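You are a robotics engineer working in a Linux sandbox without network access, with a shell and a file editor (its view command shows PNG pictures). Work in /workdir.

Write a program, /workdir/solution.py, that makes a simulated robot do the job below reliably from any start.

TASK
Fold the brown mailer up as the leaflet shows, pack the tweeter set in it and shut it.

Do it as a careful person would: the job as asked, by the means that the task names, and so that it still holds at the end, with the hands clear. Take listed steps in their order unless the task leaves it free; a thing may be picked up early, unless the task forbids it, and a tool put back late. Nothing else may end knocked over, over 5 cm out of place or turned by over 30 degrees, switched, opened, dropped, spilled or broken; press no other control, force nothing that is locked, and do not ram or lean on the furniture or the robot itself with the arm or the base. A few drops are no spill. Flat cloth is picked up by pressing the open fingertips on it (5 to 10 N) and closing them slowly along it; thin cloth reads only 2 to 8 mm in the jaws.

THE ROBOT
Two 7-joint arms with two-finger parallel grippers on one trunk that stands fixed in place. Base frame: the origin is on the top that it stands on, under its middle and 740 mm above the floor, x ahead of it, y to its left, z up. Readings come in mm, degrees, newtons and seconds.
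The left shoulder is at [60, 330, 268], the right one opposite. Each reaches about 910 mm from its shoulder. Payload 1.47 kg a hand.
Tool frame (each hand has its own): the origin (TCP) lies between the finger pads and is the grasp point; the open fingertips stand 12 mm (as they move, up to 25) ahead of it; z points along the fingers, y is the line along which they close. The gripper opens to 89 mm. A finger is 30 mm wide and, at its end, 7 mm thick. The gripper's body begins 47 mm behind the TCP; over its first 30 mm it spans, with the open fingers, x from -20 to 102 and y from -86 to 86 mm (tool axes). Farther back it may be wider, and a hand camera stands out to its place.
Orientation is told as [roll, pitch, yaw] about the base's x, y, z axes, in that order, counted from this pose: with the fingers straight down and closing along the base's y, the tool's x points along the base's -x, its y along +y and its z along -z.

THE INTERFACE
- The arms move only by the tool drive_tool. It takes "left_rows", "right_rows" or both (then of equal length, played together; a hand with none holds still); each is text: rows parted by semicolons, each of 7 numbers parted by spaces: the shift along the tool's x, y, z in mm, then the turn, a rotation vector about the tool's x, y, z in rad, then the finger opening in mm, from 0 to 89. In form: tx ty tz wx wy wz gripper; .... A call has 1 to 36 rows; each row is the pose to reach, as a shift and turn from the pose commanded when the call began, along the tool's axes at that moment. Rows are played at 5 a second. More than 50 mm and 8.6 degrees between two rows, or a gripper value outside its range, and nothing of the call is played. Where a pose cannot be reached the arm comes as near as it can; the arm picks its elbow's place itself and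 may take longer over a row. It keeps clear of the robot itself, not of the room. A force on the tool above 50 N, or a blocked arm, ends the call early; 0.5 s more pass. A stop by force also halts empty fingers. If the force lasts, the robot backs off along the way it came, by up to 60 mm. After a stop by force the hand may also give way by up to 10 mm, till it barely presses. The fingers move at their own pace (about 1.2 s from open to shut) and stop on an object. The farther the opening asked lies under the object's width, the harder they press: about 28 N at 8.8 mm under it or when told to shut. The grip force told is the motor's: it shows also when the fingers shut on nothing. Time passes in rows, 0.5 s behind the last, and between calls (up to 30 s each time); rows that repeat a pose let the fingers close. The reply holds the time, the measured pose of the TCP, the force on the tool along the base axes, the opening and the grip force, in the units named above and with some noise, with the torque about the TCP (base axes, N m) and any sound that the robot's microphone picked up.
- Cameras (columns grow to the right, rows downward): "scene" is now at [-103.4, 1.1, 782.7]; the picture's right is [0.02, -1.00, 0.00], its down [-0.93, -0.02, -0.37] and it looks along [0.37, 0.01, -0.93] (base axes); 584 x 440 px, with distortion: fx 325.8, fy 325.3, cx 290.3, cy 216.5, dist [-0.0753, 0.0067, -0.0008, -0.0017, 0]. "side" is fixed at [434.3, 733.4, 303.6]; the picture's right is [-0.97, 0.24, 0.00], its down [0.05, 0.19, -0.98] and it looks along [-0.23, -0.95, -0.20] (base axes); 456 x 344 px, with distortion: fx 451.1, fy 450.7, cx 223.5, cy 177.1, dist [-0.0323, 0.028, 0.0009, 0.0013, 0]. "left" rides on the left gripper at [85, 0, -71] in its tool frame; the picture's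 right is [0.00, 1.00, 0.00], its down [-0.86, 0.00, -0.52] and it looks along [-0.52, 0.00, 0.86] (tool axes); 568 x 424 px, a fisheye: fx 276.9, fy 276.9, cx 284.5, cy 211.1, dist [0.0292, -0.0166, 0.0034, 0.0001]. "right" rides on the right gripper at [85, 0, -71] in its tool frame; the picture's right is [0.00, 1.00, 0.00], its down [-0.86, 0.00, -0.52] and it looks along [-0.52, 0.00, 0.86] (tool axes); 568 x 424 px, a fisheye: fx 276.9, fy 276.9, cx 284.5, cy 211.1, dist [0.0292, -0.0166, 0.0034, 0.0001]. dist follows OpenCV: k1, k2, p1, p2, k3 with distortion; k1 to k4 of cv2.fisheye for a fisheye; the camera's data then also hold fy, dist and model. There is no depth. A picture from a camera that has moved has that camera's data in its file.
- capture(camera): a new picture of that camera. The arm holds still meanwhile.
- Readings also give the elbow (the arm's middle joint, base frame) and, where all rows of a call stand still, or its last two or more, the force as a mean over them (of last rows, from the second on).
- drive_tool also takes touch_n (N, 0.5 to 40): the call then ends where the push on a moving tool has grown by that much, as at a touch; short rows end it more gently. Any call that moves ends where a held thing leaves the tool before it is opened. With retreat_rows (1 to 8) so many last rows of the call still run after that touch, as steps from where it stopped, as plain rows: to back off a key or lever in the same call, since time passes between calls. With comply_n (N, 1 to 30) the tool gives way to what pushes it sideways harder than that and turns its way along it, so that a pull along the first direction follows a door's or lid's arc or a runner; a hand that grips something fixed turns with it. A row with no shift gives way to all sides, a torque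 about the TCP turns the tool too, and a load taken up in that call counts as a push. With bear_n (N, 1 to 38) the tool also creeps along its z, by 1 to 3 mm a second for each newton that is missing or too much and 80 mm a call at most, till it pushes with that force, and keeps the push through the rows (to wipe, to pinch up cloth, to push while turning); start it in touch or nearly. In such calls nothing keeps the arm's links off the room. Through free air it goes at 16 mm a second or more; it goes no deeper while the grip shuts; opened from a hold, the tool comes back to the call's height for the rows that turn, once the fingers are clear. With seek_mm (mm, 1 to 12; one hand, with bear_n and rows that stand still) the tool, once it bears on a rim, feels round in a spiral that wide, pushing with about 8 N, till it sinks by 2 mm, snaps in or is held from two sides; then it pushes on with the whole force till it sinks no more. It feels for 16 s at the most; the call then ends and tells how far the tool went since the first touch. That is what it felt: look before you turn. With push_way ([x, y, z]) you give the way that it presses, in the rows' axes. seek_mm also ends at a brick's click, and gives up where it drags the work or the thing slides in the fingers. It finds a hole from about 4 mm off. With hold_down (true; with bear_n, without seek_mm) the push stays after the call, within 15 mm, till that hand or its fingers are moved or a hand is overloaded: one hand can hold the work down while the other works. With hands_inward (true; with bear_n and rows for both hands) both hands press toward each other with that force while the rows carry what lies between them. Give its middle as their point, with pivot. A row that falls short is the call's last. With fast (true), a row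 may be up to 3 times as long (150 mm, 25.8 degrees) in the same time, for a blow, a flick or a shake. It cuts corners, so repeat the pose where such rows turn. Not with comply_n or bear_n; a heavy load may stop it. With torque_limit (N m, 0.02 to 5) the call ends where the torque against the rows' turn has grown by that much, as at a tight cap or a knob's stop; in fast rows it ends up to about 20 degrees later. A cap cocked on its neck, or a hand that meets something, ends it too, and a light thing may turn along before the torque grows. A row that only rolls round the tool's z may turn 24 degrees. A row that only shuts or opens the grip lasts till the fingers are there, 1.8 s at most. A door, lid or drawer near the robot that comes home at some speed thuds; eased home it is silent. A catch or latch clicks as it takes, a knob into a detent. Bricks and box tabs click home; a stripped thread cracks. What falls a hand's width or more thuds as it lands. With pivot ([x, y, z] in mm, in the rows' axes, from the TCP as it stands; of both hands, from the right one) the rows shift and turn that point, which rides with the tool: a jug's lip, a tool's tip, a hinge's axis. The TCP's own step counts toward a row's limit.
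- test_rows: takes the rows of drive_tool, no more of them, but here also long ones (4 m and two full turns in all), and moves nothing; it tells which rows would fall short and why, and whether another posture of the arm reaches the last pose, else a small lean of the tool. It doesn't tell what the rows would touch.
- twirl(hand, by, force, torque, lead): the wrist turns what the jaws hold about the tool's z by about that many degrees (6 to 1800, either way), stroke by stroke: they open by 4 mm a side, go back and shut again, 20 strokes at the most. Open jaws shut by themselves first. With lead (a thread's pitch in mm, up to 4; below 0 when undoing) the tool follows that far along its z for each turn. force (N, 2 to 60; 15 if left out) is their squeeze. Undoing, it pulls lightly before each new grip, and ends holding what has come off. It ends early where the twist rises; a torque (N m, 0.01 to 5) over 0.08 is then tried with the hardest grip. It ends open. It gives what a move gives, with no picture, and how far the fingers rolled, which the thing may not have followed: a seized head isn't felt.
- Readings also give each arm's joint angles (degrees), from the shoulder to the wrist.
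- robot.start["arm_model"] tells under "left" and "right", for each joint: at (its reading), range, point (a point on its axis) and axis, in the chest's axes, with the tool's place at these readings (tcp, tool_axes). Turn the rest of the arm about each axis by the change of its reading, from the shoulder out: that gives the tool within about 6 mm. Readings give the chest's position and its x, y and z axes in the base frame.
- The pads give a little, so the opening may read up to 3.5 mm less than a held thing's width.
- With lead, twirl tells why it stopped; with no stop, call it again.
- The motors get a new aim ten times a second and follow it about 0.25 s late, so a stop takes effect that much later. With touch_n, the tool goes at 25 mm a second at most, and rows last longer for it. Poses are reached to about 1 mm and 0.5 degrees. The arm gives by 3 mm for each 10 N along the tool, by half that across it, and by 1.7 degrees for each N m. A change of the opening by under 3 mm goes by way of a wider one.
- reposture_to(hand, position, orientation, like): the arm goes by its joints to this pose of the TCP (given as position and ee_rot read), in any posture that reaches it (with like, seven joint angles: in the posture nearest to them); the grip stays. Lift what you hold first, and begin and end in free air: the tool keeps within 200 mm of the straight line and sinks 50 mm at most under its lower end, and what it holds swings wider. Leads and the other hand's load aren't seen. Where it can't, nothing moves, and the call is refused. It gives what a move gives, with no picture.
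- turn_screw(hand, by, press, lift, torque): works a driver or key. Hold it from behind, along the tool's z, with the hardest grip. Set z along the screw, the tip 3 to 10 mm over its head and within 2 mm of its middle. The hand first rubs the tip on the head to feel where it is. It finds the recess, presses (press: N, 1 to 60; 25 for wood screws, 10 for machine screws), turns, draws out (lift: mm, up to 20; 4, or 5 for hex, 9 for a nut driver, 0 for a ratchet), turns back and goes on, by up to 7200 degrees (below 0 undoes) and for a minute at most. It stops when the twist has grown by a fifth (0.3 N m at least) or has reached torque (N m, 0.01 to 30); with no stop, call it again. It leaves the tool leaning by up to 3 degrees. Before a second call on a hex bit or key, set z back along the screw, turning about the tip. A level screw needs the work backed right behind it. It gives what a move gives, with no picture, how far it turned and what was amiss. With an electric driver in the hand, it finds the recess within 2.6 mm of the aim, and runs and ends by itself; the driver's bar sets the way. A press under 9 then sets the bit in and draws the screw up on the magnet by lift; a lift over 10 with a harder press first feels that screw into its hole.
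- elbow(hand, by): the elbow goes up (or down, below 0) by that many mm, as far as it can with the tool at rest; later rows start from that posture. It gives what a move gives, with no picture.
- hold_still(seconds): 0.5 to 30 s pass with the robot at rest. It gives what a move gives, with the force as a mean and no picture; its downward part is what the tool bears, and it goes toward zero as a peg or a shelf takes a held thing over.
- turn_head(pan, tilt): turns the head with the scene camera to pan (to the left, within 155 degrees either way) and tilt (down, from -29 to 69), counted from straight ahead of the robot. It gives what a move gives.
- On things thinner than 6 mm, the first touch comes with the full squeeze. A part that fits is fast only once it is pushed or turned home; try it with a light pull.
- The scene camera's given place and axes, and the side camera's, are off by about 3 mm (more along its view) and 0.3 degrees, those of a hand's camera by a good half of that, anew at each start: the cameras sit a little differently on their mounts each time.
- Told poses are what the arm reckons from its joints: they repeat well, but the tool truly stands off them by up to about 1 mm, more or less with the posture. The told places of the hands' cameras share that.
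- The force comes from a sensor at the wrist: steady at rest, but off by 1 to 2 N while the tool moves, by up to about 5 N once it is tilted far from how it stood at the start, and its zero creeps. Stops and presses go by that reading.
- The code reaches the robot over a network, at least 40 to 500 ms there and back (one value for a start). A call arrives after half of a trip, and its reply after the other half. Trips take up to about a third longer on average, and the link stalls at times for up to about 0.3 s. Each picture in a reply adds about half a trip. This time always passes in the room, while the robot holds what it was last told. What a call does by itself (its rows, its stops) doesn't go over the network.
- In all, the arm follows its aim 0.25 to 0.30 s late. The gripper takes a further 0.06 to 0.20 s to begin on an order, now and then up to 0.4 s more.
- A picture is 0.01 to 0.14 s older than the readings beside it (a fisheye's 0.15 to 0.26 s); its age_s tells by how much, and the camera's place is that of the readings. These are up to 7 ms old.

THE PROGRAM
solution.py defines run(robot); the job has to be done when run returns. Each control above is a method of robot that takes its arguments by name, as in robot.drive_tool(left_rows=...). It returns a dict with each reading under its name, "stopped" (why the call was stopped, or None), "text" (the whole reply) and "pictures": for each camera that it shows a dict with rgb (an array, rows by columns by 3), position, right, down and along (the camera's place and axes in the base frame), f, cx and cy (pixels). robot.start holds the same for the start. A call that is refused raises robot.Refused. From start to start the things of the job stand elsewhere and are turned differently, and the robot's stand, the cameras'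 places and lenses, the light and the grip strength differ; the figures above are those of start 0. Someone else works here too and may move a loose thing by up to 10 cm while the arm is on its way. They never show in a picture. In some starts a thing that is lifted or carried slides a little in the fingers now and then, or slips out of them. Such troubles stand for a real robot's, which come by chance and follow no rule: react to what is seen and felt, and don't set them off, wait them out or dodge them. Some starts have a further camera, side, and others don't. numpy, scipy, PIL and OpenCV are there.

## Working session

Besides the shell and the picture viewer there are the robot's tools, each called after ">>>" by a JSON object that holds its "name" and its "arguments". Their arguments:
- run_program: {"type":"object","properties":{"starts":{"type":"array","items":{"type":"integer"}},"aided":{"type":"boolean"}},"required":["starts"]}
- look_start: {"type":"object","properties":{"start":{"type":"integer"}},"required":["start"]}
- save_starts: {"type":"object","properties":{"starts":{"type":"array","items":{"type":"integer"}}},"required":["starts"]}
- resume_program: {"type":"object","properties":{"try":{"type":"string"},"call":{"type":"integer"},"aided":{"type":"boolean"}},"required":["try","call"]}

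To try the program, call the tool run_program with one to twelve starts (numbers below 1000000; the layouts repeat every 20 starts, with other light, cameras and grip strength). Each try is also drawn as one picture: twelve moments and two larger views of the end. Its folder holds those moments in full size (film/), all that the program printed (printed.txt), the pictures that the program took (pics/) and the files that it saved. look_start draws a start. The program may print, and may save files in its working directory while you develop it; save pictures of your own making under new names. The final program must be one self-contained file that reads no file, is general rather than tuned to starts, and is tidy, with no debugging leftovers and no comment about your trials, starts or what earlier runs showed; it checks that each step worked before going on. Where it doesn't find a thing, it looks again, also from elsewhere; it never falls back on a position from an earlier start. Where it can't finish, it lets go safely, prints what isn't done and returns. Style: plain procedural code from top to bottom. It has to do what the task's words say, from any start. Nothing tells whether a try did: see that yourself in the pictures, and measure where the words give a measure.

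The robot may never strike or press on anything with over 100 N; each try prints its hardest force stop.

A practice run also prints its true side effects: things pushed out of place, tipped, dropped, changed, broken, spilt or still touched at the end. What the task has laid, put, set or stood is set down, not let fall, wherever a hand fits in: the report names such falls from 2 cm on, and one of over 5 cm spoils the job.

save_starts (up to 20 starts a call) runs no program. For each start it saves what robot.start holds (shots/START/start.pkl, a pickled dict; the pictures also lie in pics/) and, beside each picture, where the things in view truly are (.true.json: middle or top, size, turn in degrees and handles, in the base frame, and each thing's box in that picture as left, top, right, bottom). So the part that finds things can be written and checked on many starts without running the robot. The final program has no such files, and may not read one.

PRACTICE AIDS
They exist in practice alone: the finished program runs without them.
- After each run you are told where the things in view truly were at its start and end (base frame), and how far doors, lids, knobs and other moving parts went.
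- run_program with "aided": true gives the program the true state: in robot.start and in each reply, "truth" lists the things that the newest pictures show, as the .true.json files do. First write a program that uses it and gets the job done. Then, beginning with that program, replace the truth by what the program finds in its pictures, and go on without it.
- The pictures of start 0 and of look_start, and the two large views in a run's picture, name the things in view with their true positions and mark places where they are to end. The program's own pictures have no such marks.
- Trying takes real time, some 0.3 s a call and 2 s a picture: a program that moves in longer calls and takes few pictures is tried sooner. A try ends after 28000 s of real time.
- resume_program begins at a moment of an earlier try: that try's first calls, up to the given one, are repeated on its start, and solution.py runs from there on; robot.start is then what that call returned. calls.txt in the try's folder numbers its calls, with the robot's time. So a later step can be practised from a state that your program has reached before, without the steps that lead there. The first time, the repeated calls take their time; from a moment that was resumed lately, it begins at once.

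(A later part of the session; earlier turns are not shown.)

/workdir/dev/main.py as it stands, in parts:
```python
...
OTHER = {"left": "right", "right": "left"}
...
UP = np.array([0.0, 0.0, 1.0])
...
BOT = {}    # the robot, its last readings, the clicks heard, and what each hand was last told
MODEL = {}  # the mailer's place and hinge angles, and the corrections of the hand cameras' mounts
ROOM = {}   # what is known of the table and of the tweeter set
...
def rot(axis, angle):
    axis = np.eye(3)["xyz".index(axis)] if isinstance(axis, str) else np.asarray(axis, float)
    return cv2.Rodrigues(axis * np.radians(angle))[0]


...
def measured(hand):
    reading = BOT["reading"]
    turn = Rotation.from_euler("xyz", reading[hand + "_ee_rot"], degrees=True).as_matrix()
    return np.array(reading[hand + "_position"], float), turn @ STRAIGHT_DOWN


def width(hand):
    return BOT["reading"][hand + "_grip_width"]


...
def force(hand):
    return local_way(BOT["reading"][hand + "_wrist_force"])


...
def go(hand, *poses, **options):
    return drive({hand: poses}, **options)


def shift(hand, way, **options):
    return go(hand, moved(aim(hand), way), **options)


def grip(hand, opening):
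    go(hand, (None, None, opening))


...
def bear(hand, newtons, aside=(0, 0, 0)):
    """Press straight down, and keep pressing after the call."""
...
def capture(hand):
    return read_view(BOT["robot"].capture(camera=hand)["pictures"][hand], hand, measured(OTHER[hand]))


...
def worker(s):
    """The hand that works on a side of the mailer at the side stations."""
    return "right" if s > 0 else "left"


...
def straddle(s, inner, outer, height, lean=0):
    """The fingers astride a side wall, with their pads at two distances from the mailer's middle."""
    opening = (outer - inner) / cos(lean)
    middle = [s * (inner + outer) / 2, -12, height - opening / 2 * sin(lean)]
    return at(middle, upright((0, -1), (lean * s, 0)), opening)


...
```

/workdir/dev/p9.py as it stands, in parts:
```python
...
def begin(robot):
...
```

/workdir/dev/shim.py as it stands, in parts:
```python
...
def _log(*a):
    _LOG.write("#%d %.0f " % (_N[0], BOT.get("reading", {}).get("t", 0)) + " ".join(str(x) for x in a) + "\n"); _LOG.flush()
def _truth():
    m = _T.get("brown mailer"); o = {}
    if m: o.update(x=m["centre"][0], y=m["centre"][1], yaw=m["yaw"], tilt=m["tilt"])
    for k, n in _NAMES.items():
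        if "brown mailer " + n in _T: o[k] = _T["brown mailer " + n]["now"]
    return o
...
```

```bash
cd /workdir && cat dev/p9.py; cat dev/x20.py; cat dev/shim.py; cat dev/mk; ls -d */ | head; ls -lt --time-style=full-iso tries 2>/dev/null | head -30
```

```text
# ---------------------------------------------------------------- the job

def step(what, action, done, outcome=None, check=look, tries=3):
    """Do a step till a look at its result shows it done. outcome: the angles that it should leave the hinges at."""
    for _ in range(tries):
        if done():
            return
        try:
            action()
            if outcome:
                look(outcome)
        except (Mishap, BOT["robot"].Refused) as trouble:
            print("%s: %s; trying again" % (what, trouble))
            for _ in range(3):
                with contextlib.suppress(Mishap, BOT["robot"].Refused):
                    withdraw()
                    check(*(outcome, -40) if outcome else ())
                    break
    if not done():
        raise Unfinished(what)


def begin(robot):
    BOT.update(robot=robot, reading=robot.start, holder=None, clicks=0)
    BOT["aim"] = {hand: (*measured(hand), min(89, max(0, width(hand)))) for hand in HANDS}
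    MODEL.update({key: 0.0 for key in PLACE + HINGES})
    MODEL.update({("mount", hand, index): 0.0 for hand in HANDS for index in range(6)})
    ROOM.update({name: np.zeros(table_grid(10).shape[:2], bool) for name in ("table", "free", "seen")},
                awkward=[], balked=[], fixed=[])


def set_out():
    survey()
    ROOM["packer"] = "left" if ROOM["tweeter"][1] > MODEL["y"] else "right"
    step("moving the tweeter set aside", park_tweeter, tweeter_parked, check=check_tweeter, tries=4)
    check_blank()
    step("bringing the blank within reach", slide_blank, lambda: stands_at(FLAT_STATION), check=check_blank, tries=16)
    calibrate()
    size_up_table()


def fold_up(last):
    """The leaflet's steps in their order. last is the side that is rolled last."""
    step("folding the front wall up", fold_front, lambda: MODEL["front"] > 78,
         {"front": 87, ("front ear", 1): -28, ("front ear", -1): -28})
    step("raising the tuck flap", raise_flap, lambda: MODEL["flap"] > 45, {"flap": 61})
    step("raising the back wall", raise_back, lambda: MODEL["back"] > 45, {"back": 58, "lid": 4, "flap": 2})
    step("setting the back wall upright", lambda: press_back(last), lambda: MODEL["back"] > 80,
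         {"back": 88, "lid": 3, "flap": 5, ("back ear", 1): -14, ("back ear", -1): -14})
    for s, (ear, end) in itertools.product((last, -last), (("back ear", 1), ("front ear", -1))):
        step("folding a %s in" % ear, lambda: fold_ear(s, end), lambda: MODEL[ear, s] > 65, {(ear, s): 85})
    for s in (-last, last):
        rolled_up = {("outer", s): 89.5, ("top", s): 80.5, ("inner", s): 98.5,
                     ("back ear", s): 90, ("front ear", s): 90}
        step("rolling a side wall", lambda: roll_side(s), lambda: ROOM.get(("latched", s)) and MODEL["outer", s] > 68,
             rolled_up, tries=7)
        MODEL.update(rolled_up)
        ROOM["fixed"] += rolled_up
    for s in (last, -last):
        step("folding a wing in", lambda: fold_wing(s), lambda: MODEL["wing", s] > 80, {("wing", s): 95})
    step("folding the tuck flap", lambda: fold_tuck(-last), lambda: MODEL["flap"] > 35,
         {"flap": 59, "lid": -22, "back": 83})


def run(robot):
    begin(robot)
    try:
        set_out()
        side = -SIDE[ROOM["packer"]]
        fold_up(side)
        step("packing the tweeter set", lambda: pack_tweeter(side), tweeter_packed, check=check_packing, tries=5)
        step("shutting the lid", lambda: shut_lid(side), lambda: MODEL["back"] + MODEL["lid"] > 172,
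             {"lid": 93, "back": 87, "flap": 86})
        print("The tweeter set is packed and the mailer is shut.")
    except (Unfinished, Mishap, robot.Refused) as trouble:
        print("Not done: %s, and what follows it." % trouble)
        with contextlib.suppress(Mishap, robot.Refused):
            withdraw()

_wrap("slid_in_fingers", lambda r, a, kw, b, dt: _log("slid", r, "%.1fs" % dt, "meant", a[1], a[2], "true", _T.get("tweeter set", {}).get("centre")))
_sl, _tk = slid_in_fingers, take_tweeter
_FORCED = []
def slid_in_fingers(*a):
    r = _sl(*a)
    return np.array(_FORCED.pop(0)) if _FORCED else r
def _run(robot):
    global take_tweeter, withdraw
    begin(robot)
    BOT["aim"]["left"] = (*measured("left"), 35)
    MODEL.update(x=271.8, y=-45.5, yaw=-90, front=90, back=83, lid=-22, flap=59)
    for s in (1, -1):
        up = {("outer", s): 89.5, ("top", s): 80.5, ("inner", s): 98.5, ("back ear", s): 90, ("front ear", s): 90}
        MODEL.update(up); ROOM["fixed"] += up; MODEL["wing", s] = 95
    ROOM.update({"work x": 270, "far edge": 350, "ahead": 999, "packer": "left", "taken": ROOM["free"].copy(), "tweeter": np.array([269.8, -45.5, -90])})
    _w = withdraw
    def first(hand, routes, opening):
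        global take_tweeter, withdraw
        take_tweeter, withdraw = _tk, _w
        return np.array([0, 0, 12.1]), upright((1, 0), (12, 0)), routes[0]
    take_tweeter, withdraw = first, lambda: None
    n = [0]
    def done(): n[0] += 1; return n[0] > 1 and tweeter_packed()
    _FORCED.extend(_PLAN[0])
    step("packing", lambda: pack_tweeter(-1), done, check=check_packing, tries=5)
    for plan in _PLAN[1:]:
        n[0] = 0; _FORCED.extend(plan)
        step("packing", lambda: pack_tweeter(-1), done, check=check_packing, tries=5)
    step("shutting the lid", lambda: shut_lid(-1), lambda: MODEL["back"] + MODEL["lid"] > 172, {"lid": 93, "back": 87, "flap": 86})
_PLAN = [[], [(0, 0, 0), (18, 0, 0)], [(0, 0, 0), (30, 0, 0)]]


# ======== development shim ========
import pickle, time, traceback
np.set_printoptions(suppress=True, precision=1, linewidth=200)
_LOG = open("log.txt", "w"); _TR = open("trace.txt", "w")
_T = {}; _N = [0]; _VIEWS = {}
_NAMES = {"front": "front wall", "back": "back wall", "lid": "lid", "flap": "tuck flap"}
_SHORT = {"front": "FW", "back": "BW", "lid": "LID", "flap": "TF"}
for _s, _w in ((1, "right"), (-1, "left")):
    for _k, _n, _a in (("front ear", "front ear", "fe"), ("back ear", "back ear", "be"), ("outer", "outer wall", "o"), ("top", "wall top", "t"), ("inner", "inner wall", "i"), ("wing", "lid wing", "w")):
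        _NAMES[_k, _s] = _w + " " + _n; _SHORT[_k, _s] = _w[0] + _a
def _log(*a):
    _LOG.write("#%d %.0f " % (_N[0], BOT.get("reading", {}).get("t", 0)) + " ".join(str(x) for x in a) + "\n"); _LOG.flush()
def _truth():
    m = _T.get("brown mailer"); o = {}
    if m: o.update(x=m["centre"][0], y=m["centre"][1], yaw=m["yaw"], tilt=m["tilt"])
    for k, n in _NAMES.items():
        if "brown mailer " + n in _T: o[k] = _T["brown mailer " + n]["now"]
    return o
_last = {}
def _changes():
    t = _truth(); o = ""
    if "x" in t:
        m = (t["x"], t["y"], t["yaw"], t["tilt"])
        if _last.get("M") != m: o += " M=%g,%g,%g" % m[:3] + (" tilt%g" % m[3] if m[3] else ""); _last["M"] = m
    w = _T.get("tweeter set")
    if w:
        m = (*w["centre"], w["yaw"], w["tilt"])
        if _last.get("W") != m: o += " TW=%g,%g,%g,%g tilt%g" % m; _last["W"] = m
    for k in _NAMES:
        if k in t and abs(t[k] - _last.get(k, 0)) >= 1.5: o += " %s=%.0f" % (_SHORT[k], t[k]); _last[k] = t[k]
    return o
class _Proxy:
    def __init__(self, robot):
        self._r = robot; self.start = robot.start; self.Refused = robot.Refused; self._note(robot.start)
    def _note(self, r):
        for t in r.get("truth") or []: _T[t["name"]] = t
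    def __getattr__(self, name):
        f = getattr(self._r, name)
        def call(**kw):
            try: r = f(**kw)
            except self.Refused as e:
                _TR.write("#%d REFUSED %s %s\n" % (_N[0], name, str(e)[:150])); raise
            _N[0] += 1; self._note(r)
            import sys
            fr = sys._getframe(1); who = []
            while fr and len(who) < 2:
                n = fr.f_code.co_name
                if n not in ("drive", "go", "shift", "grip", "wrapped", "<listcomp>", "<lambda>", "step", "run", "_run", "wait"): who.append(n)
                fr = fr.f_back
            o = "#%d %s %s" % (_N[0], r.get("t", ""), "<".join(who))
            if name == "test_rows": o += " " + r["text"][:300].replace("\n", " | ")
            if "left_position" in r and "yaw" in MODEL:
                old = BOT["reading"]; BOT["reading"] = r
                for h in HANDS:
                    if h + "_rows" in kw or kw.get("hand") == h or (name == "hold_still" and measured(h)[0][2] < 250):
                        o += " %s%s F%s g%.0f" % (h[0].upper(), fingertips(h), force(h), width(h))
                        if r["stopped"] and "as much as" not in r["stopped"] or name == "reposture_to" or who[0] in ("come_in", "swing"): o += " q" + str(np.round(r[h + "_joint angles"]).astype(int))
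                        if h == "right" and r["right_elbow"][1] < -490: o += " ELBOW%.0f" % r["right_elbow"][1]
                BOT["reading"] = old
                o += "".join(" !" + l[:150] for l in r["text"].split("\n") if l.startswith("heard") or "out of reach" in l)
                if r["stopped"]: o += " TOUCH" if "as much as was asked" in r["stopped"] else " STOP " + r["stopped"][:95]
            _TR.write(" ".join((o + " |" + _changes()).split()).replace("[ ", "[") + "\n"); _TR.flush()
            return r
        return call
def _versus():
    t = _truth(); o = "model %s" % place()
    if "x" in t: o += " err %s" % np.array([MODEL["x"] - t["x"], MODEL["y"] - t["y"], wrap(MODEL["yaw"] - t["yaw"])])
    return o + "".join(" %s=%.0f/%s" % (_SHORT[k], MODEL[k], "%.0f" % t[k] if k in t else "?") for k in _NAMES if abs(MODEL[k]) > 2.5 and abs(MODEL[k] - t.get(k, 999)) > 2.5 or abs(MODEL[k] - t.get(k, MODEL[k])) > 4)
def _wrap(name, after):
    f = globals()[name]
    def wrapped(*a, **kw):
        before = dict(MODEL); t0 = time.process_time(); r = f(*a, **kw); after(r, a, kw, before, time.process_time() - t0); return r
    globals()[name] = wrapped
def _save_view(r, a, kw, before, dt):
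    r["id"] = _N[0]
    with open("view_%04d.pkl" % _N[0], "wb") as f:
        pickle.dump(dict(picture={k: v for k, v in r.items() if k not in ("white", "brown", "table", "known", "behind", "vote", "sure")}, hand=a[0], other=measured(OTHER[a[0]]), model=before, truth=_truth(), tweeter=_T.get("tweeter set")), f)
_Q = []
_wrap("capture", _save_view)
_wrap("refine", lambda r, a, kw, b, dt: _Q.append(round(float(r), 2)))
def _seen(tag):
    def after(r, a, kw, b, dt):
        _log(tag, "q", _Q[:], "%.1fs" % dt, _versus()); _Q.clear()
    return after
_wrap("find_blank", _seen("blank"))
_ASSIST = False
def _looked(r, a, kw, b, dt):
    with open("fit_%04d.pkl" % _N[0], "wb") as f: pickle.dump(dict(ids=[v["id"] for v in a[0]], outcome=a[1], before=b, after=dict(MODEL), truth=_truth()), f)
    _seen("fit" + "".join(v["hand"][0].upper() for v in a[0]))(r, a, kw, b, dt)
    t = _truth()
    if _ASSIST and "x" in t:
        if np.hypot(MODEL["x"] - t["x"], MODEL["y"] - t["y"]) > 4 or any(abs(MODEL[k] - t[k]) > 10 for k in _NAMES if k in t):
            _log("ASSIST"); MODEL.update({k: v for k, v in t.items() if k != "tilt"})
_wrap("fit", _looked)
_wrap("calibrate", lambda *x: (_seen("calib")(*x), _log(np.array([[MODEL["mount", h, i] * (1 if i < 3 else 10) for i in range(6)] for h in HANDS]).ravel())))
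_wrap("size_up_table", lambda r, *x: _log("work x", ROOM["work x"], "ahead", ROOM["ahead"], "far edge", ROOM["far edge"]))
_S = []
_wrap("match_tweeter", lambda r, a, kw, b, dt: _S.append(round(float(r[0]), 2)))
def _tw(r, a, kw, b, dt):
    w = _T.get("tweeter set")
    _log("tweeter", _S[:], "%.1fs" % dt, r, "" if r is None or not w else "err %s" % np.array([r[0] - w["centre"][0], r[1] - w["centre"][1], wrap(2 * (r[2] - w["yaw"])) / 2])); _S.clear()
_wrap("find_tweeter", _tw)
_wrap("plan_drag", lambda r, a, kw, b, dt: _log("drag", *[h[0] + str(np.round(r[h][[0, -1]])) for h in r], "to", _E[-1], "%.1fs" % dt))
_E = []
_wrap("drag_paths", lambda r, a, kw, b, dt: _E.append(a[1][-1]))
_wrap("tweeter_grasp", lambda r, a, kw, b, dt: _log("grasp", r[0], r[1][:, 2], "cam", r[1][:, 0], r[2]))
_print = print
def print(*a):
    _print(*a); _log("PRINT", *a)
_RESUME = None; _STEP = [0]
def _skipping(): return _RESUME is not None and _STEP[0] < _RESUME["step"]
def _restore():
    MODEL.update(_RESUME["MODEL"]); ROOM.update(_RESUME["ROOM"]); BOT.update(aim=dict(_RESUME["aim"]), holder=_RESUME["holder"]); _N[0] = _RESUME["n"]
def _skippable(name):
    f = globals()[name]
    def wrapped(*a, **kw):
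        if _skipping(): _restore()
        else: return f(*a, **kw)
    globals()[name] = wrapped
for _n in ("survey", "check_blank", "calibrate", "size_up_table"): _skippable(_n)
_step = step
def step(what, *a, **kw):
    _STEP[0] += 1
    if _skipping(): return _restore()
    with open("state_%02d.pkl" % _STEP[0], "wb") as f: pickle.dump(dict(step=_STEP[0], n=_N[0], MODEL=MODEL, ROOM=ROOM, aim=BOT["aim"], holder=BOT["holder"]), f)
    _log("== STEP", _STEP[0], what); _TR.write("#%d == STEP %d %s\n" % (_N[0], _STEP[0], what))
    return _step(what, *a, **kw)
_run = run
def run(robot):
    try: _run(_Proxy(robot)); _log("end")
    except Exception: _log(traceback.format_exc()[-900:]); _print(traceback.format_exc()[-300:])
#!/bin/sh
cd /workdir; cat dev/p[0-9].py > dev/main.py; cat dev/main.py dev/shim.py $1 > solution.py; python3 -m py_compile solution.py
__pycache__/
dev/
pics/
runs/
shots/
start0/
```

```bash
cd /workdir && ls -ld --time-style=full-iso runs/07[0-9]* | cut -c30-; ls runs/075_start406; sed -n 395,470p runs/075_start406/calls.txt | cut -c1-260; cat runs/075_start406/printed.txt
```

```text
 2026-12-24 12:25:43.466000928 +0000 runs/070_start211
 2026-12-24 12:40:35.942033547 +0000 runs/071_start211
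 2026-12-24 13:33:51.286150334 +0000 runs/072_start300
 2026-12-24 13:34:13.270151138 +0000 runs/072_start305
 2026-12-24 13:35:07.646153125 +0000 runs/072_start307
 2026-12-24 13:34:24.074151533 +0000 runs/072_start309
 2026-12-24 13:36:35.858156349 +0000 runs/072_start311
 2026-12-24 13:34:58.522152792 +0000 runs/072_start312
 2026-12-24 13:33:51.110150328 +0000 runs/072_start314
 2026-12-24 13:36:35.370156331 +0000 runs/072_start315
 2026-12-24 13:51:25.838188877 +0000 runs/072_start316
 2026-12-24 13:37:20.050157964 +0000 runs/072_start317
 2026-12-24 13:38:17.470160063 +0000 runs/072_start318
 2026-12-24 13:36:16.238155632 +0000 runs/072_start319
 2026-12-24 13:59:14.770206016 +0000 runs/073_start315
 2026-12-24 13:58:32.014204454 +0000 runs/073_start316
 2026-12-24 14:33:16.390280636 +0000 runs/074_start209
 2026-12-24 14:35:12.390284876 +0000 runs/074_start316
 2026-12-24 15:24:57.382393975 +0000 runs/075_start401
 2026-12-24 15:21:43.646386894 +0000 runs/075_start402
 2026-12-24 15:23:04.534389850 +0000 runs/075_start403
 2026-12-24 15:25:59.118396231 +0000 runs/075_start404
 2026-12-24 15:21:03.342385421 +0000 runs/075_start406
 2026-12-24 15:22:46.494389191 +0000 runs/075_start408
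 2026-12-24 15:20:39.738384558 +0000 runs/075_start410
 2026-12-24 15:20:12.918383578 +0000 runs/075_start413
 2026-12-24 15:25:18.406394743 +0000 runs/075_start415
 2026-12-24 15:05:56.046352260 +0000 runs/075_start416
 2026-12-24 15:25:56.862396149 +0000 runs/075_start419
 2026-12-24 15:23:40.022391147 +0000 runs/075_start435
calls.txt
film
film.png
pics
printed.txt
solution.py
395 919.5 s capture
396 923.6 s reposture_to
397 927.1 s drive_tool
398 928.7 s drive_tool
399 931.2 s drive_tool
400 932.2 s drive_tool
401 933.7 s drive_tool
402 934.9 s drive_tool
403 936.4 s drive_tool
404 937.6 s drive_tool
405 938.8 s drive_tool
406 940.0 s drive_tool
407 941.5 s drive_tool
408 942.9 s drive_tool
409 944.2 s drive_tool
410 945.9 s drive_tool
411 947.0 s drive_tool
412 950.2 s drive_tool
413 951.4 s drive_tool
414 953.3 s drive_tool
415 954.9 s drive_tool
416 956.9 s drive_tool
417 959.3 s drive_tool
418 961.9 s drive_tool
419 966.5 s drive_tool
420 970.1 s drive_tool
421 975.3 s drive_tool
422 977.7 s drive_tool
423 980.8 s drive_tool
424 982.1 s drive_tool
425 984.1 s drive_tool
426 985.3 s drive_tool
427 986.5 s drive_tool
428 987.7 s drive_tool
429 988.9 s drive_tool
430 990.1 s drive_tool
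431 992.4 s drive_tool
432 993.8 s drive_tool
433 996.4 s drive_tool
434 996.7 s capture
435 999.4 s drive_tool
436 1004.5 s reposture_to
437 1006.1 s drive_tool
438 1006.4 s capture
439 1008.8 s drive_tool
440 1010.2 s drive_tool
441 1011.6 s drive_tool
442 1013.8 s drive_tool
443 1016.4 s drive_tool
444 1019.9 s drive_tool
445 1022.5 s drive_tool
446 1024.4 s drive_tool
447 1026.2 s drive_tool
448 1028.0 s drive_tool
449 1029.8 s drive_tool
450 1031.7 s drive_tool
451 1033.4 s drive_tool
452 1038.7 s reposture_to
453 1041.3 s drive_tool
454 1041.5 s capture
455 1044.3 s drive_tool
456 1049.5 s reposture_to
457 1051.2 s drive_tool
458 1051.4 s capture
459 1057.1 s reposture_to
460 1060.8 s drive_tool
461 1062.9 s drive_tool
462 1066.3 s drive_tool
463 1072.1 s drive_tool
464 1073.9 s drive_tool
465 1077.0 s drive_tool
466 1078.4 s drive_tool
467 1079.8 s drive_tool
468 1081.0 s drive_tool
469 1082.7 s drive_tool
470 1083.9 s drive_tool
Not done: rolling a side wall, and what follows it.
```

```bash
cd /workdir && sed -n 1,400p dev/p2.py
```

```text
# ---------------------------------------------------------------- seeing

def project(view, points, model=MODEL):
    """Pixels of base frame points in a hand's fisheye picture."""
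    mount = np.array([model["mount", view["hand"], index] for index in range(6)])
    turn = cv2.Rodrigues(np.radians(mount[3:]))[0] @ np.array([view["right"], view["down"], view["along"]])
    x, y, z = np.moveaxis((points - np.asarray(view["position"])) @ turn.T + mount[:3], -1, 0)
    radius = np.hypot(x, y) + 1e-9
    angle = np.minimum(np.arctan2(radius, z), 1.6)
    scale = angle * np.polyval([*view["dist"][3::-1], 1], angle ** 2) / radius
    return np.stack([x * scale * view["f"] + view["cx"], y * scale * view["fy"] + view["cy"]], -1)


def sample(image, pixels):
    pixels = pixels.astype(np.float32)
    return cv2.remap(image, pixels[..., 0], pixels[..., 1], cv2.INTER_LINEAR)


def read_view(picture, hand, other_pose):
    """Sort a picture's pixels into card, table and other background; the hands count as none of them."""
    rgb = cv2.GaussianBlur(picture["rgb"].astype(np.float32), (0, 0), 0.8)
    rows, columns = rgb.shape[:2]
    gripper_white = rgb[-14:, 2 * columns // 5:3 * columns // 5].mean((0, 1))
    rgb *= gripper_white.mean() / gripper_white
    total = rgb.sum(2)
    view = dict(picture, hand=hand, white=rgb.min(2), brown=(rgb[..., 0] - rgb[..., 2]) / (total + 30))
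    unhidden = np.ones((rows, columns), np.uint8)
    unhidden[-55:] = 0
    for x, y, z, radius in np.vstack([SHUT_HAND[2:], [[0, 0, -100, 55], [0, 0, -260, 60]]]):
        centre = other_pose[0] + other_pose[1] @ [x, y, z]
        distance = np.linalg.norm(centre - view["position"])
        cv2.circle(unhidden, [int(v) for v in project(view, centre)], int(1.2 * view["f"] * radius / distance), 0, -1)
    card = view["brown"] > 0.06
    table = (rgb[..., 1] - rgb[..., 0]) / (total + 30) > 0.04
    light = (total > 0.9 * np.median(total[table | card])) & (unhidden > 0) & ~card
    view["table"] = (table & (total > 0.6 * np.median(total[table]))).astype(np.float32)
    view["known"] = (unhidden & (total > 15)).astype(np.float32)
    view["behind"] = (table | light).astype(np.float32)
    view["vote"] = card - view["behind"]
    return view


def capture(hand):
    return read_view(BOT["robot"].capture(camera=hand)["pictures"][hand], hand, measured(OTHER[hand]))


def rim(model):
    """Points on the panels' rims on both faces of the card, and points a little further along the rims."""
    frames = panel_frames(model)
    points = np.concatenate([np.array([points + 1.5 * UP, points - 1.5 * UP, points + 1.5 * UP + ways])
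                             @ frames[name][0].T + frames[name][1] for name, (points, ways) in RIMS.items()], axis=1)
    return points @ rot("z", model["yaw"]).T + [model["x"], model["y"], 0]


def silhouette(view, pixels):
    mask = np.zeros(view["vote"].shape, np.uint8)
    for face in np.round(pixels[:2] * 16).astype(np.int32):
        for outline in np.split(face, RIM_ENDS):
            cv2.fillPoly(mask, [outline], 1, shift=4)
    return mask


def overlap(views, model):
    points = rim(model)[:2]
    return sum(view["vote"][silhouette(view, project(view, points, model)) > 0].sum() for view in views)


def search(views, spread):
    """Move the model step by step to where its silhouette covers the most card and the least background."""
    start = dict(MODEL)

    def merit(model):
        return overlap(views, model) - 40 * sum(((model[key] - start[key]) / size) ** 2 for key, size in spread.items())

    best = merit(MODEL)
    for share in (1, 0.5, 1, 0.25, 0.5, 0.12):
        for key, size in spread.items():
            for step in (size * share, -size * share):
                while abs(step) > 0.7 and (trial := merit({**MODEL, key: MODEL[key] + step})) > best:
                    MODEL[key] += step
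                    best = trial
    return best


def edge_marks(view, reach):
    """For the rim points on the silhouette: (face, index, outward normal, the card's edge nearby), and their count."""
    pixels = project(view, rim(MODEL))
    mask = cv2.morphologyEx(silhouette(view, pixels), cv2.MORPH_CLOSE, np.ones((3, 3))).astype(np.float32)
    normal = (pixels[2] - pixels[0])[:, ::-1] * [1, -1]
    normal /= np.linalg.norm(normal, axis=1, keepdims=True) + 1e-9

    def across(image, origin, distances):
        return sample(image, origin[:, None] + normal[:, None] * np.asarray(distances)[:, None])

    sides = across(mask, (pixels[0] + pixels[1]) / 2, [-3, 3])
    normal[sides[:, 1] > sides[:, 0]] *= -1
    face = (((pixels[1] - pixels[0]) * normal).sum(1) > 0).astype(int)
    index = np.arange(len(face))
    origin = pixels[face, index]
    inside, near, far = across(mask, origin, [-2, 1.8, 4.5]).T
    in_sight = np.abs(across(view["vote"], origin, [-3, 3])).min(1) > 0.5
    outermost = (inside > 0.5) & (near < 0.5) & (far < 0.5) & in_sight
    offsets = np.arange(-reach, reach + 0.1, 0.25)
    drop = across(view["brown"], origin, offsets - 1) - across(view["brown"], origin, offsets + 1)
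    drop *= (across(view["vote"], origin, offsets - 2) > 0.5) & (across(view["behind"], origin, offsets + 2) > 0.5)
    offset = offsets[np.argmax(drop * (1 - 0.2 * np.abs(offsets) / reach), axis=1)]
    found = outermost & (drop.max(1) > 0.03)
    return (face[found], index[found], normal[found], (origin + normal * offset[:, None])[found]), outermost.sum()


def refine(views, spread, start):
    """Fit the model to the card's edges. Tells the share of the silhouette in sight that then lies on an edge."""
    keys, stiffness = list(spread), 4 / np.array(list(spread.values()), float) ** 2
    for reach in (7, 5, 3, 3):
        marks, counts = zip(*(edge_marks(view, reach) for view in views))

        def misses(model):
            points = rim(model)
            return np.concatenate([((project(view, points[face, index], model) - edge) * normal).sum(1)
                                   for view, (face, index, normal, edge) in zip(views, marks)])

        miss = misses(MODEL)
        slopes = np.column_stack([(misses({**MODEL, key: MODEL[key] + 0.05}) - miss) / 0.05 for key in keys])
        astray = np.array([MODEL[key] - start[key] for key in keys])
        step = np.zeros(len(keys))
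        for _ in range(5):
            weighted = slopes.T / (1 + ((miss + slopes @ step) / (reach / 4)) ** 2)
            step = -np.linalg.solve(weighted @ slopes + np.diag(stiffness), weighted @ miss + stiffness * astray)
        for key, change in zip(keys, step):
            MODEL[key] += change
    return (np.abs(miss + slopes @ step) < 1.5).sum() / max(sum(counts), 60)


def table_grid(step, height=0):
    """Points above the table, with x along the columns and y along the rows."""
    return np.stack(np.meshgrid(np.arange(-200, 600, step), np.arange(-560, 560, step), [height]), -1)[:, :, 0]


def find_blank(views):
    """Search the whole table for the flat blank."""
    grid = table_grid(5)
    votes = np.pad(sum(sample(view["vote"], project(view, grid)) for view in views).clip(-1, 1), 56)
    best = (-np.inf,)
    for yaw in range(-180, 180, 4):
        shape = np.zeros((113, 113), np.float32)
        for *_, outline in PANELS.values():
            cv2.fillPoly(shape, [np.round(outline @ rot("z", yaw)[:2, :2].T / 5 + 56).astype(np.int32)], 1)
        _, score, _, (column, row) = cv2.minMaxLoc(cv2.matchTemplate(votes, shape, cv2.TM_CCORR))
        best = max(best, (score, *grid[row, column, :2], yaw))
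    MODEL.update(zip(PLACE, map(float, best[1:])))
    return refine(views, {"x": 10, "y": 10, "yaw": 4}, dict(MODEL))


def fit(views, outcome, trust):
    """Bring the model up to date. outcome gives the angles meant for the hinges that were worked, and trust
    tips the scales for or against it where the pictures show little of them."""
    before = dict(MODEL)
    loose = {"x": 8, "y": 8, "yaw": 3, **dict.fromkeys(outcome, 12)}
    options = []
    best = before
    for share in (1, 0.6, 0.25, 0, 1) if outcome else (0,):
        start = {**before, **{name: before[name] + (angle - before[name]) * share for name, angle in outcome.items()}}
        MODEL.update(start, **{key: best[key] for key in PLACE})
        options.append((search(views, loose) + trust * share, start, dict(MODEL)))
        _, start, best = max(options, key=lambda option: option[0])
    MODEL.update(best)
    spread = {**{name: 4 for name in HINGES if abs(MODEL[name]) > 1 and name not in ROOM["fixed"]}, **loose}
    if refine(views, spread, start) > 0.6:
        return True
    MODEL.update(start)
    spread = {**{key: 3 * size for key, size in spread.items()}, "x": 40, "y": 40, "yaw": 12}
    search(views, spread)
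    return refine(views, spread, start) > 0.45


def look(outcome=None, trust=250):
    """Look at the mailer from the hands' rests, and also from the front once it has its lid away from the robot.
    A hand that holds it stays where it is."""
    holder, views, before = BOT["holder"], [], dict(MODEL)
    if not holder:
        withdraw()
    for hand in [OTHER[holder]] if holder else HANDS:
        if MODEL["yaw"] < -60:
            travel(hand, at([-170 * SIDE[hand], -15, 250], upright((0, -1)), 89, frame=side_station(-SIDE[hand])))
            views.append(capture(hand))
        rest(hand)
        views.append(capture(hand))
    if not fit(views, outcome or {}, trust) and holder:
        MODEL.update(before)
        withdraw()
        look(outcome, trust)
        raise Mishap("the mailer couldn't be made out beside the hand that held it")


def note_table(views):
    """Map what stands on the table, apart from the robot's own posts."""
    grid = table_grid(10)
    for view in views:
        pixels = project(view, grid)
        ROOM["table"] |= sample(view["table"], pixels) > 0.5
        ROOM["seen"] |= sample(view["known"], pixels) > 0.5
    under_blank = np.zeros(grid.shape[:2], np.uint8)
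    for outline in np.split(rim(MODEL)[0, :, :2] - grid[0, 0, :2], RIM_ENDS):
        cv2.fillPoly(under_blank, [np.round(outline / 10).astype(np.int32)], 1)
    ROOM["free"] |= ROOM["table"] | (cv2.dilate(under_blank, np.ones((3, 3))) > 0)
    table = grid[cv2.erode(ROOM["table"].astype(np.uint8), np.ones((3, 3))) > 0]
    ROOM["far edge"] = table[:, 0].max() + 10
    taken = (grid >= table.min(0)).all(2) & (grid <= table.max(0)).all(2) & ROOM["seen"] & ~ROOM["free"]
    for x, y, radius, _ in POSTS:
        taken &= np.hypot(grid[..., 0] - x, grid[..., 1] - y) > radius + 25
    ROOM["taken"] = cv2.morphologyEx(taken.astype(np.uint8), cv2.MORPH_OPEN, np.ones((3, 3))) > 0


def map_at(name, x, y):
    rows, columns = ROOM[name].shape
    return ROOM[name][np.clip(np.round(y / 10 + 56).astype(int), 0, rows - 1),
                      np.clip(np.round(x / 10 + 20).astype(int), 0, columns - 1)]


def match_tweeter(views, centre, size, step, yaws, height):
    """The best match of the tweeter set's face (white, with two black discs) as (score, x, y, yaw)."""
    x, y = np.meshgrid(np.arange(-72, 72.1, step), np.arange(-33, 33.1, step))
    face = np.where((np.abs(x) < 66) & (np.abs(y) < 27.5), 1, 0.2) * (np.hypot(np.abs(x) - 33, y) > 25.5)
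    best = (-1.0, 0, 0, 0)
    for yaw in yaws:
        ticks = np.arange(-size - 72, size + 72, step)
        grid = np.stack(np.meshgrid(ticks, ticks, [height]), -1)[:, :, 0] @ rot("z", yaw).T + [*centre, 0]
        for view in views:
            scores = cv2.matchTemplate(np.sqrt(sample(view["white"], project(view, grid)) + 5),
                                       face.astype(np.float32), cv2.TM_CCOEFF_NORMED)
            _, score, _, (column, row) = cv2.minMaxLoc(scores)
            spot = grid[row, column] + rot("z", yaw) @ [72, 33, 0]
            best = max(best, (score, spot[0], spot[1], yaw))
    return best


def find_tweeter(views, centre=(160, 0), size=460, height=30):
    """The tweeter set's place (x, y, yaw) within size of a centre, or None."""
    _, x, y, yaw = match_tweeter(views, centre, size, 3, range(-90, 90, 8), height)
    score, x, y, yaw = match_tweeter(views, (x, y), 10, 1, range(yaw - 7, yaw + 8), height)
    return np.array([x, y, yaw]) if score > 0.6 else None


def slid_in_fingers(hand, frame, height):
    """How far the tweeter set lies, in its own axes, from the place and height where a hand means to hold it."""
    view = capture(hand)
    block = np.array(list(itertools.product(np.linspace(-67, 67, 7), np.linspace(-28, 28, 5), (0, 30))))
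    disc = np.array([(25 * cos(angle), 25 * sin(angle), z) for angle in range(0, 360, 15) for z in (30, 33)])
    between_fingers = np.s_[:-60, int(view["cx"]) - 70:int(view["cx"]) + 70]
    seen = (view["white"] * (1 - view["table"]))[between_fingers].ravel()
    best = (0.5, (0, 0, 0))
    for slide in itertools.product(range(-45, 46, 3), [0], range(-21, 4, 3)):
        image = np.zeros_like(view["white"])
        for solid, shade in ((block, 1), (disc + [33, 0, 0], 0.3), (disc - [33, 0, 0], 0.3)):
            pixels = project(view, (solid + slide) @ rot("z", frame[2]).T + [*frame[:2], height])
            cv2.fillConvexPoly(image, cv2.convexHull(pixels.round().astype(np.int32)), shade)
        best = max(best, (np.corrcoef(image[between_fingers].ravel(), seen)[0, 1], slide))
    return np.array(best[1])
```

```bash
cd /workdir && cat > dev/x23.py <<'EOF'
def _setup(robot, s=1):
    begin(robot)
    t = _truth()
    _log("truth", t)
    MODEL.update({k: v for k, v in t.items() if k != "tilt"})
    pos, tool = measured("right")
    MODEL.update(x=0, y=0, yaw=0)
    p0, t0, g0 = straddle(s, 75, 112, 60, 16)
    turn = tool @ t0.T
    yaw = np.degrees(np.arctan2(turn[1, 0], turn[0, 0]))
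    xy = pos - rot("z", yaw) @ p0
    MODEL.update(x=xy[0], y=xy[1], yaw=yaw)
    _log("inferred", xy, yaw, "width", width("right"), g0)
    if abs(width("right") - g0) > 3 or np.hypot(xy[0] - t["x"], xy[1] - t["y"]) > 8:
        MODEL.update(x=t["x"], y=t["y"], yaw=t["yaw"]); _log("using truth")
    BOT["aim"]["left"] = (measured("left")[0] - 8.4 * UP, measured("left")[1], 32)
    BOT.update(holder="left", hold=28)
    ROOM.update({"work x": 260, "far edge": 350, "ahead": 999, "packer": "right", "taken": ROOM["free"].copy(), "tweeter": np.array([100, -300, 0.0])})

def _finish(s, split=False):
    hand = worker(s)
    rolling = [(82, 106, 58, 16), (85, 103, 55, 16), (85, 103, 51, 16), (85, 103, 44, 13), (82, 103, 34, 8),
               (76, 104, 22, 0), (72, 106, 10, 0)]
    if split:
        for spot in rolling: go(hand, straddle(s, *spot), mm=3)
    else:
        go(hand, *[straddle(s, *spot) for spot in rolling + rolling[-1:]], mm=3)
    bear(OTHER[hand], 13)
    heard = BOT["clicks"]
    squeezing = [(78, 106, 13), (84, 106, 16), (88, 106, 19), (92, 106, 22), (96, 106, 25)]
    for spots in (squeezing, *[[(95, 99, height)] for height in (26, 20, 17, 14.5, 12, 9.5, 7)]):
        go(hand, *[straddle(s, *spot) for spot in spots + spots[-1:]], mm=3)
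        if BOT["clicks"] > heard + 1 or force(hand)[2] > 28:
            break
    grip(hand, 30)
    shift(hand, 60 * UP, mm=20)
    return BOT["clicks"] > heard

def _run(robot):
    s = 1
    _setup(robot)
    capture("right")
    _log("latched", _finish(s), _truth())
    capture("right")
EOF
dev/mk dev/x23.py; cat dev/tr
```

```text
#!/bin/sh
# dev/tr RUN FROM TO [width]
awk -v a=$2 -v b=$3 '{n=substr($1,2)+0} n>=a&&n<=b' /workdir/runs/$1/trace.txt | cut -c1-${4:-230}
```

>>> {"name": "resume_program", "arguments": {"try": "075_start406", "call": 420, "aided": true}}

```text
start 406: the program ran to its end; ended at 995 s after 14 calls; force stops 0; side effects: pk mailer is still touched; pk mailer right inner is still touched; picture: runs/076_start406/film.png
truly, at the start (base frame, mm): brown mailer middle [216.0, -187.0, 2.0], turned 79.0 degrees; tweeter set middle [219.0, 189.0, 19.0], turned -170.0 degrees; brown mailer inside top [212.0, -187.0, 3.0], turned 79.0 degrees; brown mailer right front ear middle [320.0, -86.0, 2.0], turned to -0.0 degrees (shut 90.0, open 0.0); brown mailer left front ear middle [273.0, -321.0, 2.0], turned to -0.0 degrees (shut 90.0, open 0.0); brown mailer right inner wall middle [253.0, -7.0, 2.0], turned to 0.0 degrees (shut 90.0, open 0.0); brown mailer right wall top middle [247.0, -35.0, 2.0], turned to 0.0 degrees (shut 90.0, open 0.0); brown mailer right outer wall middle [241.0, -65.0, 2.0], turned to -0.0 degrees (shut 90.0, open 0.0); brown mailer left inner wall middle [180.0, -368.0, 2.0], turned to 0.0 degrees (shut 90.0, open 0.0); brown mailer left wall top middle [186.0, -339.0, 2.0], turned to 0.0 degrees (shut 90.0, open 0.0); brown mailer front wall middle [298.0, -204.0, 2.0], turned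 to 0.0 degrees (shut 90.0, open 0.0); brown mailer left outer wall middle [192.0, -310.0, 2.0], turned to -0.0 degrees (shut 90.0, open 0.0); brown mailer right back ear middle [160.0, -54.0, 2.0], turned to 0.0 degrees (shut 90.0, open 0.0); brown mailer left back ear middle [113.0, -289.0, 2.0], turned to 0.0 degrees (shut 90.0, open 0.0)
truly, at the end (base frame, mm): brown mailer middle [266.0, 46.0, 2.0], turned -89.0 degrees; tweeter set middle [237.0, 344.0, 19.0], turned 180.0 degrees; brown mailer inside top [270.0, 46.0, 3.0], turned -89.0 degrees; brown mailer right inner wall middle [267.0, -59.0, 57.0], turned to 71.8 degrees (shut 90.0, open 0.0); brown mailer left front ear middle [229.0, 141.0, 30.0], turned to 87.4 degrees (shut 90.0, open 0.0); brown mailer left back ear middle [300.0, 141.0, 29.0], turned to 90.2 degrees (shut 90.0, open 0.0); brown mailer right wall top middle [267.0, -84.0, 47.0], turned to 41.0 degrees (shut 90.0, open 0.0); brown mailer right front ear middle [232.0, -51.0, 30.0], turned to 87.0 degrees (shut 90.0, open 0.0); brown mailer left outer wall middle [264.0, 171.0, 2.0], turned to 0.8 degrees (shut 90.0, open 0.0); brown mailer right outer wall middle [267.0, -69.0, 23.0], turned to 53.0 degrees (shut 90.0, open 0.0); brown mailer right back ear middle [302.0, -50.0, 29.0], turned to 88.3 degrees (shut 90.0, open 0.0); brown mailer front wall middle [206.0, 45.0, 28.0], turned to 82.1 degrees (shut 90.0, open 0.0); brown mailer right lid wing middle [335.0, -60.0, 110.0], turned to -0.7 degrees (shut 90.0, open 0.0); brown mailer left wall top middle [264.0, 200.0, 2.0], turned to -0.2 degrees (shut 90.0, open 0.0); brown mailer back wall middle [325.0, 46.0, 28.0], turned to 83.6 degrees (shut 90.0, open 0.0); brown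 mailer left lid wing middle [332.0, 153.0, 110.0], turned to 0.6 degrees (shut 90.0, open 0.0)
truly, parts that move: brown mailer right front ear turns from 90 (shut) to 0 (open) degrees: -0 at the start, -51 to 148 on the way, 87 at the end; brown mailer left front ear turns from 90 (shut) to 0 (open) degrees: -0 at the start, -51 to 148 on the way, 87.4 at the end; brown mailer right inner wall turns from 90 (shut) to 0 (open) degrees: 0 at the start, -0.7 to 119.2 on the way, 71.8 at the end; brown mailer right wall top turns from 90 (shut) to 0 (open) degrees: 0 at the start, 0 to 75.4 on the way, 41 at the end; brown mailer right outer wall turns from 90 (shut) to 0 (open) degrees: -0 at the start, -0.1 to 91.8 on the way, 53 at the end; brown mailer left inner wall turns from 90 (shut) to 0 (open) degrees: 0 at the start, 0 to 0.6 on the way, 0.2 at the end; brown mailer left wall top turns from 90 (shut) to 0 (open) degrees: 0 at the start, -0.6 to 0 on the way, -0.2 at the end; brown mailer front wall turns from 90 (shut) to 0 (open) degrees: 0 at the start, 0 to 152.4 on the way, 82.1 at the end
```

```bash
cd /workdir; cp dev/final_c.py solution.py; cat runs/076_start406/log.txt | cut -c1-900; cat runs/076_start406/trace.txt | cut -c1-260; ls runs/076_start406/pics; grep -l "squeez\|roll_side" runs/0[5-6]*/trace.txt | tail -5
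```

```text
#0 970 truth {'x': 267.0, 'y': 50.0, 'yaw': -91.0, 'tilt': 0, 'front': 77.2, 'back': 83.6, ('front ear', 1): 90.1, ('back ear', 1): 88.4, ('outer', 1): 83.9, ('top', 1): 75.3, ('inner', 1): 11.1, ('wing', 1): -0.7, ('front ear', -1): 87.4, ('back ear', -1): 90.3, ('outer', -1): 0.2, ('top', -1): -0.3, ('wing', -1): 0.6}
#0 970 inferred [263.5  48.4   1.4] -88.5 width 39.1 38.49107912687928
#13 995 latched False {'x': 266.0, 'y': 46.0, 'yaw': -89.0, 'tilt': 0, 'front': 82.1, 'back': 83.6, ('front ear', 1): 87.0, ('back ear', 1): 88.3, ('outer', 1): 55.1, ('top', 1): 40.7, ('inner', 1): 71.1, ('wing', 1): -0.7, ('front ear', -1): 87.4, ('back ear', -1): 90.2, ('outer', -1): 0.8, ('top', -1): -0.2, ('wing', -1): 0.6}
#14 995 end
#1 capture<<module> | M=267,50,-91 TW=237,344,19,180 tilt0 FW=77 BW=84 rfe=90 rbe=88 ro=84 rt=75 ri=11 lfe=87 lbe=90
#2 976.4 _finish<<module> R[89.2 -11.7 9.4] F[0.8 -1. 4.3] g34 | FW=80 ro=89 rt=59 ri=103
#3 978.8 bear<_finish L[-59.9 -1.3 3.9] F[2.3 2.7 13.9] g33 |
#4 981.8 _finish<<module> R[98.2 -11.4 23.6] F[-10.8 1.8 -5.6] g11 | M=266,44,-90 tilt3 ri=119 lo=3
#5 983.7 _finish<<module> R[98.5 -11.5 23.5] F[-4.3 1.4 -0.5] g10 | M=266,44,-89 tilt3 FW=82 rbe=90
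#6 985.2 _finish<<module> R[98.2 -11.9 17.9] F[0.3 1.4 -0.1] g10 | M=266,44,-89 tilt1 rt=61
#7 986.4 _finish<<module> R[98.2 -11.4 15.7] F[0. 1.1 -0.2] g10 | M=266,45,-89 lo=1
#8 987.6 _finish<<module> R[97.8 -11.8 14.5] F[1.7 1.8 3. ] g10 |
#9 988.8 _finish<<module> R[97.8 -11.8 14.5] F[4.3 -0.1 11.2] g10 |
#10 990.0 _finish<<module> R[97.7 -11.7 14.5] F[6.5 -2.1 17.4] g10 |
#11 991.2 _finish<<module> R[97.6 -11.2 12.7] F[8.4 -2.9 21.1] g10 | rt=63 ri=117
#12 993.2 _finish<<module> R[97.4 -11.4 12.8] F[0.1 -0.3 0.3] g30 | ri=104
#13 994.6 _finish<<module> R[98.2 -12.2 65.8] F[1.6 -0. -0.3] g30 | M=266,46,-89 rfe=87 rbe=88 ro=55 rt=41 ri=71
#14 capture<<module> | ro=53
476_right.json
476_right.png
490_right.json
490_right.png
runs/068_start134/trace.txt
runs/068_start135/trace.txt
runs/068_start136/trace.txt
runs/068_start137/trace.txt
runs/068_start139/trace.txt
```

```bash
cd /workdir && for r in 068_start134 068_start135 068_start136 068_start137; do echo == $r; grep -n "roll_side\|lift_side\|right_walls" runs/$r/trace.txt | cut -d: -f2- | cut -c1-170 | awk '/right_walls|lead|roll_side|lift_side/' | grep "FW=\|BW=\|[rl]t=\|[rl]i=\|click" | grep -v "^.*lift<" | head -14; done
```

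```text
== 068_start134
#366 945.2 right_walls<roll_side R[61.3 -94.9 36.1] F[0. 0.5 -0.5] g0 | FW=91
#368 952.4 right_walls<roll_side R[60.3 132.5 159. ] F[0.2 0.3 -1. ] g0 | BW=87
#388 995.1 lift_side<roll_side R[231.5 -0.2 1.9] F[0.2 0.5 0.1] g0 | ro=0 rt=3 ri=-0
#399 1019.9 lift_side<roll_side R[69. -11.1 61.5] F[1.5 0.4 1.8] g0 | ro=90 rt=72
#400 1023.6 lift_side<roll_side R[93.5 -11.6 55.6] F[0.1 -0.2 1.4] g39 | ro=82 rt=81 ri=9
#401 1029.7 roll_side<fold_up R[88.3 -11.6 10.5] F[-2.2 0.1 -0.1] g34 | M=270,50,-90 rfe=89 rbe=90 ro=89 rt=98 ri=57
#404 1037.0 roll_side<fold_up R[98.4 -11.5 24.8] F[-5.3 0.2 -3.2] g10 | M=269,46,-90 tilt2 rt=70 ri=109 lo=2
#406 1040.8 roll_side<fold_up R[97.6 -12.2 20.3] F[3.2 -0.5 -1.2] g9 | M=268,48,-90 ro=90 rt=72 ri=108
#409 1045.3 roll_side<fold_up R[97.3 -11.7 18.5] F[10.2 -4.8 18.5] g10 !heard: click, click | rt=80 ri=100
#458 1173.8 right_walls<roll_side L[-61.2 109.6 159.5] F[0.1 0.2 0.3] g0 | BW=90
#477 1216.5 lift_side<roll_side L[-231.1 0.5 0.9] F[0.4 0.6 0.2] g0 | lo=-0 lt=6 li=1
#478 1219.7 press_edge<lift_side L[-223.3 0.1 1.1] F[-0.1 0.8 0.2] g0 TOUCH | ri=99
#487 1240.3 lift_side<roll_side L[-68. -11.6 60.2] F[-0.6 0.2 2.3] g0 | lfe=90 lo=90 lt=72
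#488 1244.0 lift_side<roll_side L[-93.7 -11.5 54.8] F[0.3 0.6 2.4] g38 | lo=80 lt=82 li=11
== 068_start135
#420 1012.2 right_walls<roll_side L[-60.9 -94.5 36.2] F[0. 0.5 -0.9] g0 | FW=91
#422 1019.1 right_walls<roll_side L[-61.6 129. 159.7] F[-0.2 0.4 -1. ] g0 | BW=88
#442 1059.7 lift_side<roll_side L[-231.5 0. 1.5] F[-0.2 0.9 -1.3] g0 | M=227,-50,-90 lo=-0 lt=5 li=-0
#450 1079.5 lift_side<roll_side L[-68.9 -11.6 60.9] F[-1.5 1. 1.4] g0 | lfe=90 lo=90 lt=72
#451 1083.2 lift_side<roll_side L[-93.5 -11.4 54.8] F[0. 0.3 1.2] g38 | lo=81 lt=83 li=9
#452 1089.1 roll_side<fold_up L[-88.1 -11.5 9.8] F[1.4 0.6 -1.2] g34 | lbe=89 lo=89 lt=98 li=58
#456 1097.6 roll_side<fold_up L[-99.7 -11.7 25. ] F[3.8 1.2 -3. ] g10 | lt=79 li=101
#457 1099.6 roll_side<fold_up L[-97.7 -12.2 26.1] F[-0.9 -1. -0.8] g10 !heard: click, click | M=226,-47,-90
#458 1101.3 roll_side<fold_up L[-97.4 -12. 26.6] F[-0.4 0.4 -1.1] g30 | M=227,-47,-90 li=99
#505 1219.9 right_walls<roll_side R[60.8 107. 160.2] F[-0.3 0.4 -0.7] g0 | M=231,50,-90 BW=90
#524 1259.3 lift_side<roll_side R[231.5 -0.6 0.6] F[-0.7 0.5 -0.7] g0 | ro=-0 rt=5 ri=1
#532 1279.0 lift_side<roll_side R[68.6 -10.8 60.6] F[0.8 0.5 1.1] g0 | rfe=90 ro=90 rt=70
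#533 1282.7 lift_side<roll_side R[93.6 -11. 55.1] F[-0.6 0.7 1.3] g39 | ro=81 rt=81 ri=11
#535 1289.4 roll_side<fold_up R[88.6 -12.1 9.1] F[-1.7 0.4 0.9] g34 | M=231,50,-90 rt=98 ri=59
== 068_start136
#405 861.3 right_walls<roll_side L[-60.4 -95. 36.2] F[-0.6 0.2 1.3] g0 | FW=91
#407 867.6 right_walls<roll_side L[-60.6 131.2 160.5] F[-0.6 0.2 1.1] g0 | M=227,-49,-89 BW=87
#428 902.5 lift_side<roll_side L[-231.2 0.6 0.9] F[-0.7 -0.4 1.2] g0 | lo=0 lt=5 li=-0
#436 919.7 lift_side<roll_side L[-68.4 -10.6 60.9] F[-1.2 0.4 3.8] g0 | lfe=90 lo=90 lt=72 li=10
#437 923.0 lift_side<roll_side L[-94.1 -10.8 54.4] F[-0.3 -0.9 3.5] g38 | lo=80 lt=84 li=9
#439 929.2 roll_side<fold_up L[-88.5 -11.9 9.3] F[0.8 -0.8 2.4] g35 | lo=89 lt=98 li=59
#441 934.2 roll_side<fold_up L[-97. -11.5 23.8] F[6.8 0.5 -1.3] g14 | M=227,-45,-90 tilt2 ro=2 lt=72 li=102
#442 935.9 roll_side<fold_up L[-97.3 -12.4 23.6] F[-0.9 -0.6 -2.4] g9 | M=226,-47,-89 tilt2 li=110
#445 939.1 roll_side<fold_up L[-97. -12. 17.4] F[-7. -4.7 14.8] g9 | lt=77 li=103
#446 940.1 roll_side<fold_up L[-96.9 -11.5 15.8] F[-8. -4.9 17.3] g9 !heard: click, click | lo=90 lt=80 li=100
#517 1082.2 lift_side<roll_side R[231.3 0.3 1.7] F[-0.1 1. 0.5] g0 | ro=0 rt=6 ri=-0
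#527 1101.4 lift_side<roll_side R[69.3 -12.1 60.9] F[1. 1.7 2.6] g0 | rfe=90 ro=90 rt=72
#528 1104.8 lift_side<roll_side R[94.1 -11.6 55.1] F[-0.5 -0.2 2.6] g39 | ro=82 rt=82 ri=9
#529 1110.3 roll_side<fold_up R[88.2 -11.9 9.9] F[-2.1 0.7 0.2] g34 | M=227,49,-91 ro=89 rt=98 ri=58
== 068_start137
#384 826.8 right_walls<roll_side R[60. -94.8 36.6] F[0.2 0.5 -0.4] g0 | FW=91
#386 833.2 right_walls<roll_side R[59.9 136. 160. ] F[0.3 0.4 -0.8] g0 | BW=88
#405 868.5 lift_side<roll_side R[231.3 0.3 1.1] F[0.5 0.6 -0.8] g0 | ro=-0 rt=4 ri=-1
#413 886.2 lift_side<roll_side R[68.8 -11.5 60.6] F[1.6 0.2 1.5] g0 | rfe=90 rbe=90 ro=90 rt=73
#414 889.6 lift_side<roll_side R[94. -10.9 54.4] F[0.4 -0.8 1.4] g38 | rbe=89 ro=82 rt=82 ri=9
#415 895.3 roll_side<fold_up R[88.3 -11.3 9.9] F[-1.6 0.3 -0.6] g35 | ro=89 rt=98 ri=60
#417 899.8 roll_side<fold_up R[98. -11.1 24.1] F[-8.6 0.4 -5.2] g10 | M=269,44,-90 tilt2 rt=70 ri=110 lo=2
#419 902.9 roll_side<fold_up R[97.5 -11.1 19.3] F[0.1 0.3 -2.2] g9 | M=269,46,-90 rt=72 ri=108
#422 906.1 roll_side<fold_up R[97. -10.9 17.8] F[6.7 -4.8 17.3] g10 !heard: click, click | rt=80 ri=101
#472 1011.6 right_walls<roll_side L[-60.9 109.6 160.2] F[-0.8 -0.8 0. ] g0 | M=272,-48,-90 BW=89
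#493 1049.3 lift_side<roll_side L[-231. -0. 1.6] F[-0.2 -0.8 -0.1] g0 | lo=0 lt=5 li=-0
#501 1067.0 lift_side<roll_side L[-69.1 -12.1 61. ] F[-1.7 -0.9 1.9] g0 | lfe=90 lo=90 lt=72 li=11
#502 1070.3 lift_side<roll_side L[-94.1 -11.6 55.6] F[-0.6 -0.3 1.5] g38 | lo=81 lt=82 li=9
#503 1075.4 roll_side<fold_up L[-89. -12.2 10.7] F[1.1 -0.8 1.1] g34 | lbe=89 lo=89 lt=98 li=60
```

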